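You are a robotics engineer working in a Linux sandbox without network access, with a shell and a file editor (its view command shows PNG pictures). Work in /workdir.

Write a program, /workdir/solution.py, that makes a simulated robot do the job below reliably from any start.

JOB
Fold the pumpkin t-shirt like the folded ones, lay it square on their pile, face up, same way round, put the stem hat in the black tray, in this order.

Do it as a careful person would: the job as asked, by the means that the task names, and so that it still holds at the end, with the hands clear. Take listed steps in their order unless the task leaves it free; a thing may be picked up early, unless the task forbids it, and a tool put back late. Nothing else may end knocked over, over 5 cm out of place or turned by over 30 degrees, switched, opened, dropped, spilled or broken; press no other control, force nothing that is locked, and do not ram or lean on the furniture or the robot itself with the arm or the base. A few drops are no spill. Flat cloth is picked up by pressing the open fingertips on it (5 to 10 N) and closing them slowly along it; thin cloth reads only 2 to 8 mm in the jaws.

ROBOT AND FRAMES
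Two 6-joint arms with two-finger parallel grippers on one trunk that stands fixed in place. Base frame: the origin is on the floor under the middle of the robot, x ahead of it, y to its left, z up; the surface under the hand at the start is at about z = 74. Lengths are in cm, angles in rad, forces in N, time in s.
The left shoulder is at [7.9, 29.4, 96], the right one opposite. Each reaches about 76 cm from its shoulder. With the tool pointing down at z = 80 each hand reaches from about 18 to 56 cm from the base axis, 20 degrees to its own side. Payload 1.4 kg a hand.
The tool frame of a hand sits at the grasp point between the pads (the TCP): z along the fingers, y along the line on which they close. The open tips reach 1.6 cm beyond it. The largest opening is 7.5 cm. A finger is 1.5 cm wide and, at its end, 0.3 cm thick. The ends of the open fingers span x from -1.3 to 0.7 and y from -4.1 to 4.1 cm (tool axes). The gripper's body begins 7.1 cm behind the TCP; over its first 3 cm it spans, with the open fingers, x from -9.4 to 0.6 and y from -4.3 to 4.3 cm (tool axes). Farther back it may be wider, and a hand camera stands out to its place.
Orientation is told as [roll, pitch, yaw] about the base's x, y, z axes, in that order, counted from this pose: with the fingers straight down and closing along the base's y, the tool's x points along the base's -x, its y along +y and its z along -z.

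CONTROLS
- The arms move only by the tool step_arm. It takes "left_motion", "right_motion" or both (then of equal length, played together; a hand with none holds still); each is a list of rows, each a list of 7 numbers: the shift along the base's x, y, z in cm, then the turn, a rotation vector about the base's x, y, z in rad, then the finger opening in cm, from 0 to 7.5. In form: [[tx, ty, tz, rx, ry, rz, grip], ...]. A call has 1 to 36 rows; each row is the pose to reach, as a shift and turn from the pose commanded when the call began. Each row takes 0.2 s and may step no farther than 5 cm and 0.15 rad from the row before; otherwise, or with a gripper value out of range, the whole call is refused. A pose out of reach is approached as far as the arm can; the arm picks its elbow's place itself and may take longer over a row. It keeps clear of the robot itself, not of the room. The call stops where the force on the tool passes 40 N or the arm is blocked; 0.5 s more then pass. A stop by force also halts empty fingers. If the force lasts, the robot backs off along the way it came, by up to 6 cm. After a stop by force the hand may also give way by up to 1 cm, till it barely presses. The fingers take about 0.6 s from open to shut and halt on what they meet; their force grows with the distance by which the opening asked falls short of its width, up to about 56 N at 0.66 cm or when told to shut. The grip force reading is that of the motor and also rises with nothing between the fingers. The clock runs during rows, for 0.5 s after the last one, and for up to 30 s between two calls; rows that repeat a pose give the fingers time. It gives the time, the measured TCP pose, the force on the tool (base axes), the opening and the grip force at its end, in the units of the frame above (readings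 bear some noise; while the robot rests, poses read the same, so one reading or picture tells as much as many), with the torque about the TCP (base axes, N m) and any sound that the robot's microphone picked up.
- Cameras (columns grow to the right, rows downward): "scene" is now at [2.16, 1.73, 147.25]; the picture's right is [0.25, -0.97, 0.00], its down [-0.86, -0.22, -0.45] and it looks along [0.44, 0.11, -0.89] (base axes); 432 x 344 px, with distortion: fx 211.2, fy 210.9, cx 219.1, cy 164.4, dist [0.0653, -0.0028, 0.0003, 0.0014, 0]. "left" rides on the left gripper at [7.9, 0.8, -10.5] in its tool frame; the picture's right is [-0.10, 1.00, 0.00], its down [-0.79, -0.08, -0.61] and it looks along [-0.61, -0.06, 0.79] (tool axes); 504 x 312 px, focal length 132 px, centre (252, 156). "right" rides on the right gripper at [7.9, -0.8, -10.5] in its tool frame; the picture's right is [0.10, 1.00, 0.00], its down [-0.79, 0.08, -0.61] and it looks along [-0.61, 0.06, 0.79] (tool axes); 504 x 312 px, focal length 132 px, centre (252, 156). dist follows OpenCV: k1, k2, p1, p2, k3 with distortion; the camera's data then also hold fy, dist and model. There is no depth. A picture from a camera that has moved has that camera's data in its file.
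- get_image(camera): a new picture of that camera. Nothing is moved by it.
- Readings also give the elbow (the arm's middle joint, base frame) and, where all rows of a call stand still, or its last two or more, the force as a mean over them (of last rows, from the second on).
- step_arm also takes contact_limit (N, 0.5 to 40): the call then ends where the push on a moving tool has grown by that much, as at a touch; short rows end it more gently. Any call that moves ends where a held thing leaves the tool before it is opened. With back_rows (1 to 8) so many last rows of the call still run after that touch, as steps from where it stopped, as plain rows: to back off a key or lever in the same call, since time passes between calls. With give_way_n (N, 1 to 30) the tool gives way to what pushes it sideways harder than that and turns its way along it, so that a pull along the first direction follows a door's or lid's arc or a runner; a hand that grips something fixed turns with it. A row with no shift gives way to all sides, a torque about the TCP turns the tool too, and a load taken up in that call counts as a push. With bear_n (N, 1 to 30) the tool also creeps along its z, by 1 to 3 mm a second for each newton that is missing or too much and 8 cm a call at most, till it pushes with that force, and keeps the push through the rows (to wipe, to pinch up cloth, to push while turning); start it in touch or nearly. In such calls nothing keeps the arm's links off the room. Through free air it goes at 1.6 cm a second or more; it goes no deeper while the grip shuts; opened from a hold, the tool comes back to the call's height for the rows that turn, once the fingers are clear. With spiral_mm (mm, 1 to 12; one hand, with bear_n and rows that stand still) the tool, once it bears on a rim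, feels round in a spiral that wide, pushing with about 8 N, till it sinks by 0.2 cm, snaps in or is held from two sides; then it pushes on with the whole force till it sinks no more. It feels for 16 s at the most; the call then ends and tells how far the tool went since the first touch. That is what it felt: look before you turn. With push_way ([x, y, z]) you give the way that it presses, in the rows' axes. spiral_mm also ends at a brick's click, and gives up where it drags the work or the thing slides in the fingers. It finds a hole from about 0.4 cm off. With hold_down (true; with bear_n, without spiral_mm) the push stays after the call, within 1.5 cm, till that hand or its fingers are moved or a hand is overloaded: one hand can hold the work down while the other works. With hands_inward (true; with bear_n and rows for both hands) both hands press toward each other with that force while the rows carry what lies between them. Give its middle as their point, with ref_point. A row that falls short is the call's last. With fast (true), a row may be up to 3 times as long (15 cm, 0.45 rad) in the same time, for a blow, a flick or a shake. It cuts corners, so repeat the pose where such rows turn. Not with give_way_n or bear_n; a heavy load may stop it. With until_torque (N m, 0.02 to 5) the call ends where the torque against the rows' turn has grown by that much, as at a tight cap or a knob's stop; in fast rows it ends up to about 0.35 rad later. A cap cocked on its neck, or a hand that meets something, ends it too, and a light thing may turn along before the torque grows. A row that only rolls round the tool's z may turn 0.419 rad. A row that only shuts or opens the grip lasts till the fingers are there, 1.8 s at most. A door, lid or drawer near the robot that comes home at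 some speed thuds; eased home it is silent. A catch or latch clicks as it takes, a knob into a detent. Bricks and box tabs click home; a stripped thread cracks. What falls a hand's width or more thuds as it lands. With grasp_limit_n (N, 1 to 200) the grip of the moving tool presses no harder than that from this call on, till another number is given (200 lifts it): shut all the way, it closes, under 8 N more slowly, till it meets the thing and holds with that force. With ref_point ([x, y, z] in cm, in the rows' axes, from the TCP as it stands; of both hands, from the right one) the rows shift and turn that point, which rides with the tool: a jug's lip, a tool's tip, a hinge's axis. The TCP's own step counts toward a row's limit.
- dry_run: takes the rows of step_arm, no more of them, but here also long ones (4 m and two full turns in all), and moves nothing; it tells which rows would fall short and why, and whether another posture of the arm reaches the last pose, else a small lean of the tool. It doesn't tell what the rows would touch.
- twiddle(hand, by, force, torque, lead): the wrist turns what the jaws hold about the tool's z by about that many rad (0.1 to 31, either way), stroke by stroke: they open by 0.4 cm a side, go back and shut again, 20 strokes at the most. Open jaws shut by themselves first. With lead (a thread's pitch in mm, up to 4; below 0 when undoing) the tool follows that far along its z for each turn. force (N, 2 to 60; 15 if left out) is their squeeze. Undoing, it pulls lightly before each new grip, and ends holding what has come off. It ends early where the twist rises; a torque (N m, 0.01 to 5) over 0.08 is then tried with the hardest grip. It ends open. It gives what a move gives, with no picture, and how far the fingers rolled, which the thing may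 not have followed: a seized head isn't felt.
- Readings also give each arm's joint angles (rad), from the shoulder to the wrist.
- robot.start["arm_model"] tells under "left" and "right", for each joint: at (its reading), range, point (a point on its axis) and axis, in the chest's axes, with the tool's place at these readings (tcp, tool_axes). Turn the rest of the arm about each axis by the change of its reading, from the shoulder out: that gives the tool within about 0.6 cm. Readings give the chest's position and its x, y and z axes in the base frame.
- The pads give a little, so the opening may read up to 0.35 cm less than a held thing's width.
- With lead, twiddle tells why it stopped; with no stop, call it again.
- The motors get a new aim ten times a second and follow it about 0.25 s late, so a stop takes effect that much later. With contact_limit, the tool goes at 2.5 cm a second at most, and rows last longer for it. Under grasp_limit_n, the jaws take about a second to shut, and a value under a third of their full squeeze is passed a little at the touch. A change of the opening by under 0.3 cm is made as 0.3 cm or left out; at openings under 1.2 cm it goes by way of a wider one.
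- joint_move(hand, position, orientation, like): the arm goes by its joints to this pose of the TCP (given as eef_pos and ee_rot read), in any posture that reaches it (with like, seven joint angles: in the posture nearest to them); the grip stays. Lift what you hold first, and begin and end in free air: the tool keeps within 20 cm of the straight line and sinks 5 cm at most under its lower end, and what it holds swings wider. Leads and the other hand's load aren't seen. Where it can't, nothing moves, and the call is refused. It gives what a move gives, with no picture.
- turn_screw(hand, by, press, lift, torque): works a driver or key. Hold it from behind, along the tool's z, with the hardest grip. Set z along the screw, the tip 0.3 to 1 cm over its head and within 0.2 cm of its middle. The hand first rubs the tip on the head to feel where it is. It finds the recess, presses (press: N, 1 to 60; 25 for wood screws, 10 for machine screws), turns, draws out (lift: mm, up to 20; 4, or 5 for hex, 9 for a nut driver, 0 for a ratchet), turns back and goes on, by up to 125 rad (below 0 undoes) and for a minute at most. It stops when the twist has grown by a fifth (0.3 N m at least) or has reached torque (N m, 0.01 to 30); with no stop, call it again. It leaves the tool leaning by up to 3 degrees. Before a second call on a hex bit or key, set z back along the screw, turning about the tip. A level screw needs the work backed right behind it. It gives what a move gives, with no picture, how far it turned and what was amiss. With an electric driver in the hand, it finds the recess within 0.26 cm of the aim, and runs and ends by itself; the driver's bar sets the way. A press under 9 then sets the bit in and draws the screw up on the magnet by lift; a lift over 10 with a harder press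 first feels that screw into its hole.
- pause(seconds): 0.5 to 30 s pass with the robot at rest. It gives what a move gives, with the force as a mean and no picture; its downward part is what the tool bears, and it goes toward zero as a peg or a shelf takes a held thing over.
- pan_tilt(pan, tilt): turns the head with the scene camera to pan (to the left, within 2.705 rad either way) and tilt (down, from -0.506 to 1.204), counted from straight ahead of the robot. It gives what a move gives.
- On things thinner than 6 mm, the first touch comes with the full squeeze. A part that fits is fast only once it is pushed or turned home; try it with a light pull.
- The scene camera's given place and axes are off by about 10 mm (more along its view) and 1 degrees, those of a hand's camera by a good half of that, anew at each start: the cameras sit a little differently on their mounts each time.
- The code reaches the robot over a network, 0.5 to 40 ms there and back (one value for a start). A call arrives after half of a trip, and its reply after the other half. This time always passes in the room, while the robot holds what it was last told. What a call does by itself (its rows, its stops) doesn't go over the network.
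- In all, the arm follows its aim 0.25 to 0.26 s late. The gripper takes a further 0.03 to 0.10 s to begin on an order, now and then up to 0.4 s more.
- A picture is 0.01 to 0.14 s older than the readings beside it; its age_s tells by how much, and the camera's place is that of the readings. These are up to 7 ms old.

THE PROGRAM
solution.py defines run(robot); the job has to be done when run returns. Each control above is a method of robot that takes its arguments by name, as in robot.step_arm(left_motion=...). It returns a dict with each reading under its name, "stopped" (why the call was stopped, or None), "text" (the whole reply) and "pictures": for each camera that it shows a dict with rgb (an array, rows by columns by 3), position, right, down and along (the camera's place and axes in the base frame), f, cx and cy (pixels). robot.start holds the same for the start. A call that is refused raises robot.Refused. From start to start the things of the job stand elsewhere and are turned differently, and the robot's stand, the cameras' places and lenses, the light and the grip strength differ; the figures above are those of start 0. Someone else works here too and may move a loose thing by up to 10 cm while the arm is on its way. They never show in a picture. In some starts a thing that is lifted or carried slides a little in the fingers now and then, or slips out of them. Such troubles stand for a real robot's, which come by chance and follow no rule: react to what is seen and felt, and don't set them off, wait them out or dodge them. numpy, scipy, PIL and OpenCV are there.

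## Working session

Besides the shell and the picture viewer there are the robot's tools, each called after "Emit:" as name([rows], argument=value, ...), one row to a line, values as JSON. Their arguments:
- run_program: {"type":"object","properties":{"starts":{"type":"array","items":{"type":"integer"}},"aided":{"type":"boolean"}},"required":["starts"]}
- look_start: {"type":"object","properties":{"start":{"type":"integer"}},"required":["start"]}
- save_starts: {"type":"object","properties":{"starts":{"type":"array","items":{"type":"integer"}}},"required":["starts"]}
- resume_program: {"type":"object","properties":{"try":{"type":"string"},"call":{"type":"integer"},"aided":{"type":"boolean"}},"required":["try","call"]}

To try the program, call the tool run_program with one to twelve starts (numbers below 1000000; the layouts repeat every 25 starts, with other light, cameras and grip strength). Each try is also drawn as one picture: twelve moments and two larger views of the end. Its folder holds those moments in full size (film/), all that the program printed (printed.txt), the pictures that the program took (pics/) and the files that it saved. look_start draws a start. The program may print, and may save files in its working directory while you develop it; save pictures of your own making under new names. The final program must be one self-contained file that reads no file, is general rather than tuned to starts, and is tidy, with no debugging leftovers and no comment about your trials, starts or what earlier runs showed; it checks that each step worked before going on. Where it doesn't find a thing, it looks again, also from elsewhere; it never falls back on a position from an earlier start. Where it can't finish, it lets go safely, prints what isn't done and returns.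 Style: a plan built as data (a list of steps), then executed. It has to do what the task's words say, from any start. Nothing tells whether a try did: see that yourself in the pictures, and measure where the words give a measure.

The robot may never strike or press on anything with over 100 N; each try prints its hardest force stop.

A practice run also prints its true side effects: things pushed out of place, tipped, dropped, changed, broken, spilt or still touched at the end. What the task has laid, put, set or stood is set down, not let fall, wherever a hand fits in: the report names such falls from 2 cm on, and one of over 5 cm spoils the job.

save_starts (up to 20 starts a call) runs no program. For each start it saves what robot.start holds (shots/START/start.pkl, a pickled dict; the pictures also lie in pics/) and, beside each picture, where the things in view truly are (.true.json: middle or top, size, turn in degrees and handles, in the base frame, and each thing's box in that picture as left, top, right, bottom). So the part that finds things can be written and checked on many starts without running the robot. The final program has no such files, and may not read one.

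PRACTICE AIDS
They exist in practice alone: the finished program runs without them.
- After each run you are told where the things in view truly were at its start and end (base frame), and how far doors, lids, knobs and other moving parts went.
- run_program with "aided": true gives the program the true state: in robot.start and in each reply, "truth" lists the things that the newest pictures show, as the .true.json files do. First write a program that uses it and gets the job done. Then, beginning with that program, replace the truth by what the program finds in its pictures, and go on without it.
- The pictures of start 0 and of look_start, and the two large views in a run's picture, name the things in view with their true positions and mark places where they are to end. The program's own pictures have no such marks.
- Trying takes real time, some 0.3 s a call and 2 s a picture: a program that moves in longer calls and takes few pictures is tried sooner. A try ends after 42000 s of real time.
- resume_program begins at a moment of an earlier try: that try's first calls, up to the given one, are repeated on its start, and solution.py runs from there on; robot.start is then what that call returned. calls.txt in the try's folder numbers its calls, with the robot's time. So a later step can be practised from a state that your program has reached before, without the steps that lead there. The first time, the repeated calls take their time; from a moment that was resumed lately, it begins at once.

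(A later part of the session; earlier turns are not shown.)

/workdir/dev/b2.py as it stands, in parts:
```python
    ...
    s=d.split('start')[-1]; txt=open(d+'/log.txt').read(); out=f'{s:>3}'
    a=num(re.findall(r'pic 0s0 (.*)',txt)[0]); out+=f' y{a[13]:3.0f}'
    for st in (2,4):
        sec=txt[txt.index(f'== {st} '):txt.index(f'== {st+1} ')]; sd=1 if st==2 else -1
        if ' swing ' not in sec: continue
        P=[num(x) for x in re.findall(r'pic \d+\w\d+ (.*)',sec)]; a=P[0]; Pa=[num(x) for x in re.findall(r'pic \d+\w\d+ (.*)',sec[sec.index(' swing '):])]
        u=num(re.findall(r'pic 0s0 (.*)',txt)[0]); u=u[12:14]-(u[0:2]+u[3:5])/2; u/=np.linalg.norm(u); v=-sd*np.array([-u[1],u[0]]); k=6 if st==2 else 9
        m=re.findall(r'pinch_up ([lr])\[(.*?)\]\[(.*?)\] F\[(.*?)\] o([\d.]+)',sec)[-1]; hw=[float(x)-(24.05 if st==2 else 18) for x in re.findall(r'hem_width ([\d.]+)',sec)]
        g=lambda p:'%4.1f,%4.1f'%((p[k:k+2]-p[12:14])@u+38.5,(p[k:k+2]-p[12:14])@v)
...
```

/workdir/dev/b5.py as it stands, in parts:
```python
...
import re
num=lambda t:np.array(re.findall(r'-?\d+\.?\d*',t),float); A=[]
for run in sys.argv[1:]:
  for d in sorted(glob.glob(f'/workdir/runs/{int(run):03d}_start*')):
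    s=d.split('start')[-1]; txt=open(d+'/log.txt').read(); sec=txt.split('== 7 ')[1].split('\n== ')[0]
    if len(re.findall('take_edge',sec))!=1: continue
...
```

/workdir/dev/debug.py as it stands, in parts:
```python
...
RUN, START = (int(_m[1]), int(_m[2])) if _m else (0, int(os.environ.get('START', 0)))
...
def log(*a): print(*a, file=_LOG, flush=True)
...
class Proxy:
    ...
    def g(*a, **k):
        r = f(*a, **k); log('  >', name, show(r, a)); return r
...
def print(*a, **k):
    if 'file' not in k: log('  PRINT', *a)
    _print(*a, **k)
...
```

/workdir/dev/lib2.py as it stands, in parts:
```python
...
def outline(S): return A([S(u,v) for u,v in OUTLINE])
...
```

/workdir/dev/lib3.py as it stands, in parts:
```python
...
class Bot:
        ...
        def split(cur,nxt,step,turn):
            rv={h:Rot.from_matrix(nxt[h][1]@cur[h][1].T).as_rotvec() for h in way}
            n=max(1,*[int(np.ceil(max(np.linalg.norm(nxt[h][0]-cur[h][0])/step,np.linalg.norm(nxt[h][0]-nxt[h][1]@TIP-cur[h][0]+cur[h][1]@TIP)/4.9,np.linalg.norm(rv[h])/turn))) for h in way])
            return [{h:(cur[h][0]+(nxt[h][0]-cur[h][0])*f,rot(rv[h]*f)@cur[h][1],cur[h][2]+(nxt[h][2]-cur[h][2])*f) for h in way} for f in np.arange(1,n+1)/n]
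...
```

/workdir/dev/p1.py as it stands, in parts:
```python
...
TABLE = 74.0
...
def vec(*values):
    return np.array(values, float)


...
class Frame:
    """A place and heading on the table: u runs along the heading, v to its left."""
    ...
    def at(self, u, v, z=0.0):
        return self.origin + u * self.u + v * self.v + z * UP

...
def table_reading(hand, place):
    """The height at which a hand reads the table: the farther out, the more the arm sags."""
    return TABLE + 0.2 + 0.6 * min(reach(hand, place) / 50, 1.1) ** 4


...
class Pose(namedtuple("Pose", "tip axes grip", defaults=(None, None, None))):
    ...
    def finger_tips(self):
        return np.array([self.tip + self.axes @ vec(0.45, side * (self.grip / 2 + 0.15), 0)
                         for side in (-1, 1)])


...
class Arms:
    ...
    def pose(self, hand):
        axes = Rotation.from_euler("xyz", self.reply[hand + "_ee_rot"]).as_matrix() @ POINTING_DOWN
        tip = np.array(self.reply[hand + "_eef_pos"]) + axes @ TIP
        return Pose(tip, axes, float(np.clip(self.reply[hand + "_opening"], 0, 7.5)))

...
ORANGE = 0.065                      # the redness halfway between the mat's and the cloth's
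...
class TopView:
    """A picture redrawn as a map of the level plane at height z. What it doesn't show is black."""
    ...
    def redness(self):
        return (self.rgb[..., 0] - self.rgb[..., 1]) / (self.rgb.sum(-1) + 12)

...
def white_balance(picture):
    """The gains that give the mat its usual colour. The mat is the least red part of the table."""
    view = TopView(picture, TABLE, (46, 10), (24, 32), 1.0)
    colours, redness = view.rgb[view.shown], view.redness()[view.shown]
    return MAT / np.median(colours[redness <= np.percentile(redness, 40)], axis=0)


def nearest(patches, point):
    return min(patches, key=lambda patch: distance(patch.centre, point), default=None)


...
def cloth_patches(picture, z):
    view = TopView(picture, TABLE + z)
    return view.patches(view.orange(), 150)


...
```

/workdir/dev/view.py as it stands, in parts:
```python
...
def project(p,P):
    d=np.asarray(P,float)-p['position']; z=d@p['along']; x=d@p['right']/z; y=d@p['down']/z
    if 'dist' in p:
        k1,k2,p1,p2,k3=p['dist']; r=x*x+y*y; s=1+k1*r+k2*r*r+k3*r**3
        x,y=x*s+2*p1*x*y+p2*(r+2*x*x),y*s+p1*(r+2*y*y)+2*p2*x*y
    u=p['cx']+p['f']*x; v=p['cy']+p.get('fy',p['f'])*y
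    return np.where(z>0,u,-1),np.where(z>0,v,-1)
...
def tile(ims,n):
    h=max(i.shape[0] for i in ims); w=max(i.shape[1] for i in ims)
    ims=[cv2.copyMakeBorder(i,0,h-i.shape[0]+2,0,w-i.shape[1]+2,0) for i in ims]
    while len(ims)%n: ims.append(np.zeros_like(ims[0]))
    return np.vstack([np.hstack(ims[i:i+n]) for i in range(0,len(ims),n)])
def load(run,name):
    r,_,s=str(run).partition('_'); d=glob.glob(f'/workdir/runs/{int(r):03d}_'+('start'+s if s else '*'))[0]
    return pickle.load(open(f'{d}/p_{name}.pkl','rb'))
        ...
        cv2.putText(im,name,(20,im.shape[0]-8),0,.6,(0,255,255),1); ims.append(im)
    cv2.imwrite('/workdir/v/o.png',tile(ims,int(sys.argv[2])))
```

```bash
cd /workdir/dev; cat > b6.py <<'E'
# b6.py RUN..: side folds: floor offset at the pinch, true height of the held tip, where the tip ends
from view import *
import re, p1 as Q
num=lambda t:np.array([float(x) for x in re.findall(r'-?\d+\.?\d*',t)]); A=[]
for run in sys.argv[1:]:
  for d in sorted(glob.glob(f'/workdir/runs/{int(run):03d}_start*')):
    s=d.split('start')[-1]; txt=open(d+'/log.txt').read()
    if int(run)==32 and int(s) in (300,304,306,308,309,310): continue
    u=num(re.findall(r'pic 0s0 (.*)',txt)[0]); u=u[12:14]-(u[0:2]+u[3:5])/2; u/=np.linalg.norm(u)
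    for st in (2,4):
        sec=txt[txt.index(f'== {st} '):txt.index(f'== {st+1} ')]; sd=1 if st==2 else -1; v=-sd*np.array([-u[1],u[0]]); k=6 if st==2 else 9
        P=[num(x) for x in re.findall(r'pic \d+\w\d+ (.*)',sec)]; a=P[0]; Pa=[num(x) for x in re.findall(r'pic \d+\w\d+ (.*)',sec[sec.index(' swing '):])]
        h,pos,_,_,o=re.findall(r'pinch_up ([lr])\[(.*?)\]\[(.*?)\] F\[(.*?)\] o([\d.]+)',sec[:sec.index(' swing ')])[-1]; pos=num(pos); hand={'l':'left','r':'right'}[h]
        sw=num(re.findall(r'swing [lr]\[(.*?)\]',sec)[0]); hw=[float(x)-(24.05 if st==2 else 18) for x in re.findall(r'hem_width ([\d.]+)',sec)]
        off=pos[2]-Q.table_reading(hand,pos); g=Pa[0]
        row=[st+(h=='r'),int(s)%25,float(o),off,sw[2]-Q.table_reading(hand,sw),g[k+2]-74,(sw-pos)[:2]@v,(g[k:k+2]-a[k:k+2])@v,(g[k:k+2]-a[k:k+2])@u,(g[12:14]-a[12:14])@v,hw[0],(Pa[-3][k:k+2]-Pa[-3][12:14])@v,(Pa[-1][k:k+2]-Pa[-1][12:14])@v,int(s)]
        A.append(row)
A=np.array(A); np.save('/tmp/b6.npy',A)
for kind in (2,4,5):
    B=A[A[:,0]==kind]; B=B[np.argsort(B[:,3])]; print('kind',kind,'lay  o   off zread ztrue Tread Ttrue Utrue neck excess held lying')
    for b in B: print('%4d'%b[-1],'%3d'%b[1],' '.join('%5.2f'%x if i==0 else '%5.1f'%x for i,x in enumerate(b[2:-1])))
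    print('mean    ',' '.join('%5.1f'%x for x in B[:,2:-1].mean(0))); print('sd      ',' '.join('%5.1f'%x for x in B[:,2:-1].std(0)))
E
python3 b6.py 32 34 37
```

```text
kind 2 lay  o   off zread ztrue Tread Ttrue Utrue neck excess held lying
 406   6  0.18  -0.7   3.3   3.9  19.9  19.6   0.3  -0.8   2.7  -0.0   1.9
 335  10  0.20  -0.7   3.8   4.8  19.8  20.8   0.9  -1.0   0.7  -0.3   3.6
  12  12  0.18  -0.6   3.6   4.6  19.9  20.3   0.9  -1.9   1.6   0.8   3.8
  40  15  0.19  -0.6   3.5   4.3  19.7  20.1   1.9  -1.8   0.3  -1.1   4.0
 331   6  0.20  -0.6   4.7   5.0  19.9  19.6   0.6  -1.3   2.1   0.1   2.6
  47  22  0.23  -0.6   3.8   4.6  19.7  20.5   0.6  -1.8   0.5   0.3   3.1
 401   1  0.18  -0.6   3.3   4.3  19.8  18.8   0.2  -2.1   2.8   0.4   2.4
 303   3  0.22  -0.6   4.2   4.8  19.6  20.1   1.5  -1.0   0.0  -1.9   0.6
  45  20  0.28  -0.5   2.9   5.3  19.9  21.1   0.2  -1.3   0.3  -0.6   3.5
 423  23  0.22  -0.5   4.4   5.2  20.0  21.0   1.2  -1.4   0.4  -0.1   3.5
  21  21  0.18  -0.5   3.3   4.0  19.9  19.8   1.3  -0.7   1.9  -0.4   1.6
 407   7  0.24  -0.5   3.2   3.7  19.9  19.7   0.7  -1.4   1.6  -0.1   2.2
  37  12  0.16  -0.5   3.2   4.4  19.9  20.0   1.3  -0.8   1.6  -0.6   2.0
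 307   7  0.22  -0.5   2.9   3.5  19.9  20.2   0.8  -1.2   1.6   0.0   2.0
  42  17  0.23  -0.5   4.2   5.0  19.5  20.5   0.6  -1.7   0.8   0.5   3.2
  38  13  0.22  -0.5   3.8   4.7  19.9  20.8   0.6  -1.4   1.5   0.5   3.5
  41  16  0.22  -0.5   4.3   5.4  19.7  20.2   0.6  -1.4   0.4  -0.8   2.6
  46  21  0.16  -0.5   3.2   3.4  19.9  19.4   1.0  -0.7   3.0  -0.3   0.5
 333   8  0.25  -0.4   4.1   5.8  19.5  20.4   0.8  -1.7   0.5  -0.2   2.9
  48  23  0.21  -0.4   4.0   4.8  19.8  20.5   0.6  -1.3   1.1   0.1   3.0
  43  18  0.24  -0.4   4.1   4.9  19.9  21.3   0.6  -1.4   0.6   0.6   4.0
 305   5  0.21  -0.4   3.9   4.5  20.0  20.4   0.4  -1.4   1.5   0.3   2.6
  17  17  0.24  -0.4   4.2   5.5  19.8  21.3   0.6  -1.3   0.3  -0.4   3.3
  39  14  0.25  -0.3   4.6   5.5  19.9  21.3   0.5  -1.5   0.2  -0.2   0.9
 429   4  0.29  -0.3   4.6   5.3  19.9  21.0   0.4  -1.6   1.8   1.6   4.6
 404   4  0.22  -0.3   4.5   6.3  20.0  21.8   0.2  -1.3   0.4   1.1   4.5
 454   4  0.23  -0.3   4.2   5.2  19.8  21.9   0.3  -1.2   1.5   1.4   4.4
  44  19  0.24  -0.3   2.6   2.9  19.5  19.4   1.1  -1.9   2.0   0.3   1.9
 419  19  0.22  -0.2   3.8   4.1  19.9  19.5   0.6  -1.3   2.5   0.1   2.5
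  19  19  0.19  -0.0   4.9   4.9  19.6  18.6   0.6  -1.5   2.6  -0.2   3.6
mean       0.2  -0.5   3.8   4.7  19.8  20.3   0.7  -1.4   1.3   0.0   2.8
sd         0.0   0.1   0.6   0.7   0.1   0.8   0.4   0.4   0.9   0.7   1.1
kind 4 lay  o   off zread ztrue Tread Ttrue Utrue neck excess held lying
  40  15  0.21  -0.5   4.2   4.1  20.1  20.3   1.4  -1.4   0.6  -0.5   3.2
  48  23  0.21  -0.4   4.0   4.2  20.4  20.5   0.5  -2.0   1.1   0.8   3.8
 423  23  0.21  -0.4   4.0   4.2  20.1  20.7   0.1  -1.6   1.8   1.1   3.6
  43  18  0.19  -0.4   3.8   4.5  20.2  20.2   0.6  -1.6   1.7   0.9   2.5
 305   5  0.18  -0.4   4.3   4.6  20.3  20.5   0.9  -1.2   1.0  -0.1   3.0
 401   1  0.30  -0.3   3.7   5.0  20.2  21.3   0.0  -1.9   0.2  -0.1   4.4
  37  12  0.20  -0.3   4.0   5.0  20.0  20.4   0.1  -1.4   0.3  -1.3   2.4
 407   7  0.27  -0.3   4.0   5.5  20.3  20.4   0.5  -1.5   0.6  -0.4   2.3
 307   7  0.25  -0.3   3.9   5.3  20.4  20.6   0.1  -1.6   0.7   0.2   2.7
  46  21  0.27  -0.1   4.0   5.3  20.3  20.8  -0.5  -1.7   1.6   1.8   4.9
  19  19  0.31  -0.1   5.0   5.4  20.4  20.1  -0.1  -1.3   1.7  -0.1   3.0
  21  21  0.25  -0.1   3.9   5.2  20.2  20.3  -1.0  -1.3   2.2   0.9   3.0
 419  19  0.26  -0.1   4.3   5.8  19.9  19.8  -0.9  -1.6   1.1  -0.2   2.3
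  44  19  0.24  -0.0   3.9   5.3  20.5  20.4  -0.4  -1.5   1.0   0.1   1.9
 406   6  0.23   0.0   3.5   4.6  20.1  20.4  -0.1  -1.3   0.9   0.0   1.3
 331   6  0.23   0.1   4.2   5.2  20.0  20.4  -0.9  -1.3   1.8   0.5   2.5
mean       0.2  -0.2   4.0   4.9  20.2  20.4   0.0  -1.5   1.1   0.2   2.9
sd         0.0   0.2   0.3   0.5   0.2   0.3   0.7   0.2   0.6   0.7   0.9
kind 5 lay  o   off zread ztrue Tread Ttrue Utrue neck excess held lying
 429   4  0.21  -0.6   5.9   8.1  19.7  21.2  -0.2  -1.7  -0.1  -0.5   5.6
 333   8  0.20  -0.6   4.4   5.5  19.5  20.4  -0.4  -0.7   1.8  -0.8   3.5
 404   4  0.29  -0.6   5.3   8.7  19.7  21.5  -1.3  -1.9  -0.7   0.2   6.1
 454   4  0.26  -0.6   5.3   8.8  19.8  21.2  -1.2  -2.2  -0.9   0.2   6.0
  42  17  0.23  -0.6   3.8   5.3  19.6  20.6  -0.5  -1.0   0.9  -0.4   3.1
  41  16  0.22  -0.5   4.3   5.3  19.7  21.3  -0.4  -0.6   1.9   0.4   3.4
  17  17  0.24  -0.5   4.4   6.0  19.9  20.9   0.0  -1.2   0.7  -0.3   3.6
  38  13  0.41  -0.5   4.4   6.3  19.8  20.7  -0.9  -0.9  -0.2  -1.6   2.7
 335  10  0.22  -0.5   4.0   5.7  19.6  20.8   0.0  -1.0   0.8  -0.0   3.6
  47  22  0.27  -0.5   4.4   5.8  19.8  20.7  -1.6  -0.7  -0.4  -2.0   1.9
  45  20  0.28  -0.4   4.8   5.4  19.9  20.6  -0.3  -1.0   0.8  -0.6   2.1
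  39  14  0.23  -0.4   5.0   5.8  19.4  21.2   0.3  -0.9  -0.9  -1.0   2.5
  12  12  0.18  -0.3   3.9   4.0  19.6  21.1   0.2  -0.4   0.2  -1.9   0.7
 303   3  0.24  -0.3   5.3   6.0  19.6  20.5  -0.5  -1.4   1.2   0.4   3.9
mean       0.2  -0.5   4.7   6.2  19.7  20.9  -0.5  -1.1   0.4  -0.6   3.5
sd         0.1   0.1   0.6   1.3   0.1   0.3   0.5   0.5   0.9   0.8   1.5
```

```bash
cd /workdir/dev; cat > b7.py <<'E'
from view import *
import p1 as Q
from scipy.spatial.transform import Rotation
ims=[]
for rs,h in (('34_37','l'),('34_38','l'),('34_43','l'),('34_46','l'),('34_46','r'),('37_401','l'),('37_406','r'),('37_429','l'),('37_429','r'),('37_19','l'),('37_406','l'),('37_423','l')):
    p,r,last=load(rs,f'1{h}0'); hand={'l':'left','r':'right'}[h]
    axes=Rotation.from_euler('xyz',last[hand+'_ee_rot']).as_matrix()@Q.POINTING_DOWN; pose=Q.Pose(np.array(last[hand+'_eef_pos'])+axes@Q.TIP,axes,last[hand+'_opening'])
    c=np.stack(Q.project(p,pose.finger_tips()),1); m=c.mean(0).astype(int)
    im=cv2.resize(p['rgb'][m[1]-30:m[1]+35,m[0]-55:m[0]+55,::-1],None,fx=3.5,fy=3.5,interpolation=cv2.INTER_CUBIC)
    for q in c: cv2.circle(im,tuple(((q-m+[55,30])*3.5).astype(int)),3,(255,255,0),-1)
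    cv2.putText(im,rs+h,(2,12),0,.45,(0,255,255),1); ims.append(im)
cv2.imwrite('/workdir/v/o.png',tile(ims,4))
E
python3 b7.py
```

```text
(no output)
```

View /workdir/v/o.png

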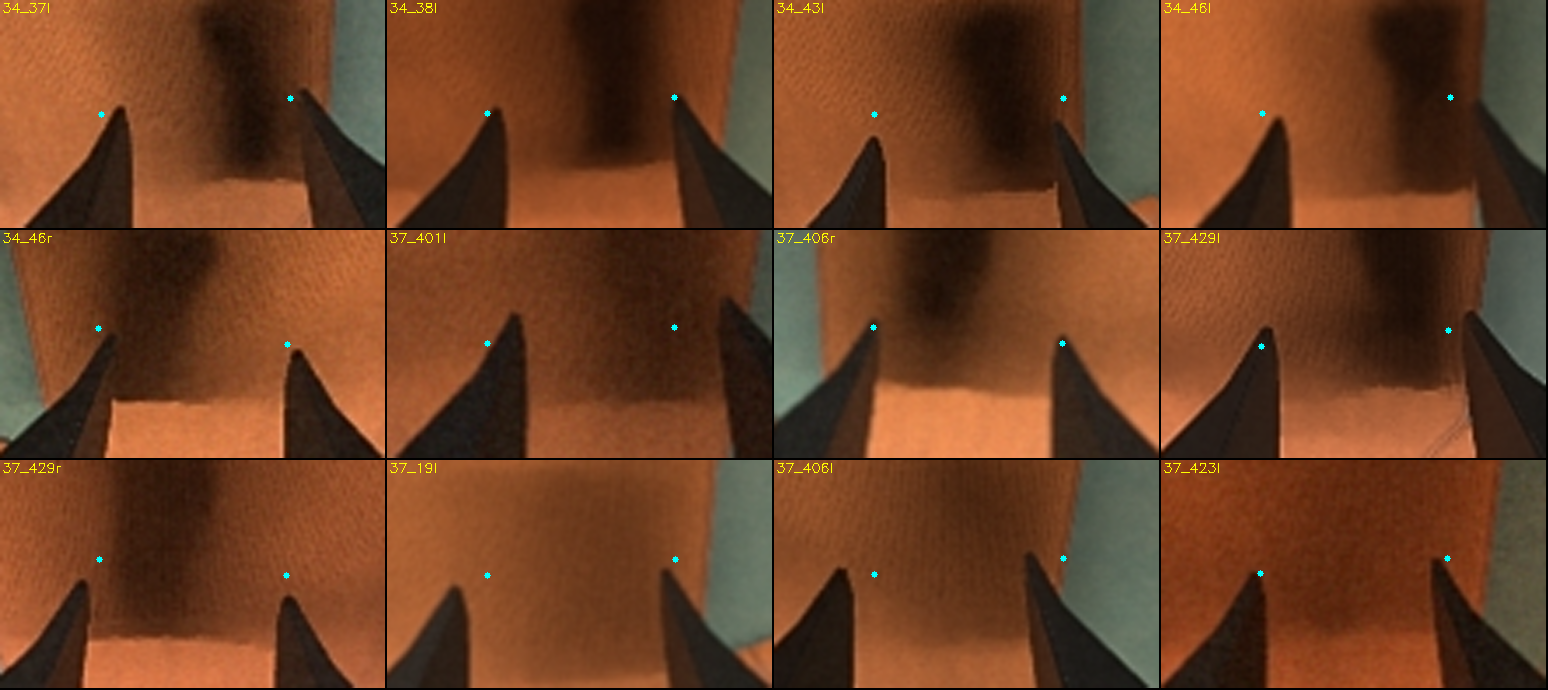

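```bash
cd /workdir/dev
cat > b8.py <<'E'
# b8.py RUN: can the scene camera tell how the lower half has slid, between the hands?
from view import *
import re, p1 as Q
from p1 import *
num=lambda t:np.array(re.findall(r'-?\d+\.?\d*',t),float)
def bal(p,g): return {**p,'rgb':(p['rgb']*g).astype('f4')}
def smatch(picture, outline, around, size, search=3.5, grid=0.1):
    view = TopView(picture, TABLE+.5, around, size, grid); red=view.redness()
    weight = (np.clip((red - ORANGE) / 0.1, 0, 1) - np.clip((-0.03 - red) / 0.04, 0, 1)).astype("f4")
    margin = int(round(search / grid)); shape = np.zeros(np.add(weight.shape, 2 * margin), "u1")
    cv2.fillPoly(shape, [np.round(((outline[:,:2] - view.corner) / grid + margin) * 16).astype("i4")], 255, cv2.LINE_8, 4)
    score = cv2.matchTemplate(shape.astype("f4") / 127.5 - 1, weight, cv2.TM_CCORR)/(np.abs(weight).sum() + 1)
    sy, sx = (margin - np.indices(score.shape)) * grid; best = np.argmax(score - 0.005 * (sx**2 + sy**2) / search**2)
    return vec(sx.flat[best], sy.flat[best], 0), score.flat[best], weight
A=[]; ims=[]
for run in sys.argv[1:]:
  for d in sorted(glob.glob(f'/workdir/runs/{int(run):03d}_start*')):
    s=d.split('start')[-1]; rs=f'{run}_{s}'; g=white_balance(load(rs,'0s0')[0]); tr=lambda r:[t for t in r['truth'] if t['name']=='pumpkin t-shirt'][0]
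    txt=open(d+'/log.txt').read(); sec=txt.split('== 7 ')[1].split('\n== ')[0]; a=num(re.findall(r'after: \w+ shirt (\[.*?\] [-\d.]+)',sec)[0]); sh=Frame(a[:2],a[2])
    p,r,_=load(rs,'7s0'); patch=nearest(cloth_patches(bal(p,g),.5),sh.at(20,0)); n0=np.array(tr(r)['neck']); row=[]
    for name in ('7s2','7s3','7s4'):
        p,r,_=load(rs,name); true=np.array(tr(r)['neck'])-n0; guess=vec(true[0]+1,0,0)
        sft,q,w=smatch(bal(p,g),patch.outline+guess,sh.at(39.5,0)+guess,(5.5,12)); e=guess+sft-true; row+=[e[0],e[1]]
        ims.append(np.ascontiguousarray(cv2.cvtColor((w.T[::-1,::-1]*127+128).astype('u1'),cv2.COLOR_GRAY2BGR)))
    print(s,'y%3.0f true dy %.1f'%(n0[1],true[1]),np.round(row,2)); A.append(row)
A=np.array(A); print(A.mean(0).round(2),A.std(0).round(2)); cv2.imwrite('/workdir/v/o.png',tile(ims,6))
E
python3 b8.py 37
```

```text
12 y 17 true dy -0.6 [ 0.3  0.1  0.5  0.7  0.4 -0.8]
17 y 14 true dy -1.2 [-0.3  0.7  0.1 -0.   0.2 -0.6]
19 y 25 true dy 0.2 [-1.3 -0.8 -0.7  1.2 -0.1  0.3]
21 y 20 true dy 1.4 [-2.   2.  -0.5 -0.5 -0.4 -0.1]
401 y 25 true dy -0.5 [-2.5  3.8  0.3 -0.2  0.2  2.7]
404 y  8 true dy -0.6 [ 0.2  0.8  0.4 -0.7  0.6 -0.7]
406 y 18 true dy 3.6 [-0.9 -0.3  0.3 -1.2 -0.4 -0.1]
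407 y 23 true dy 1.6 [-2.5  2.   0.4 -0.1 -0.1  0.4]
419 y 25 true dy 0.6 [-2.5 -0.3 -0.9  1.3 -0.7  0. ]
423 y 18 true dy 0.7 [ 0.  -0.2  0.  -0.7  0.  -0.6]
429 y  9 true dy -1.0 [-0.4  0.7 -0.1  1.1  0.1  0.8]
454 y  8 true dy -0.2 [ 0.6  0.2  0.6 -1.   0.7 -0.6]
[-0.94  0.72  0.03 -0.01  0.04  0.06] [1.13 1.25 0.47 0.84 0.4  0.93]
```

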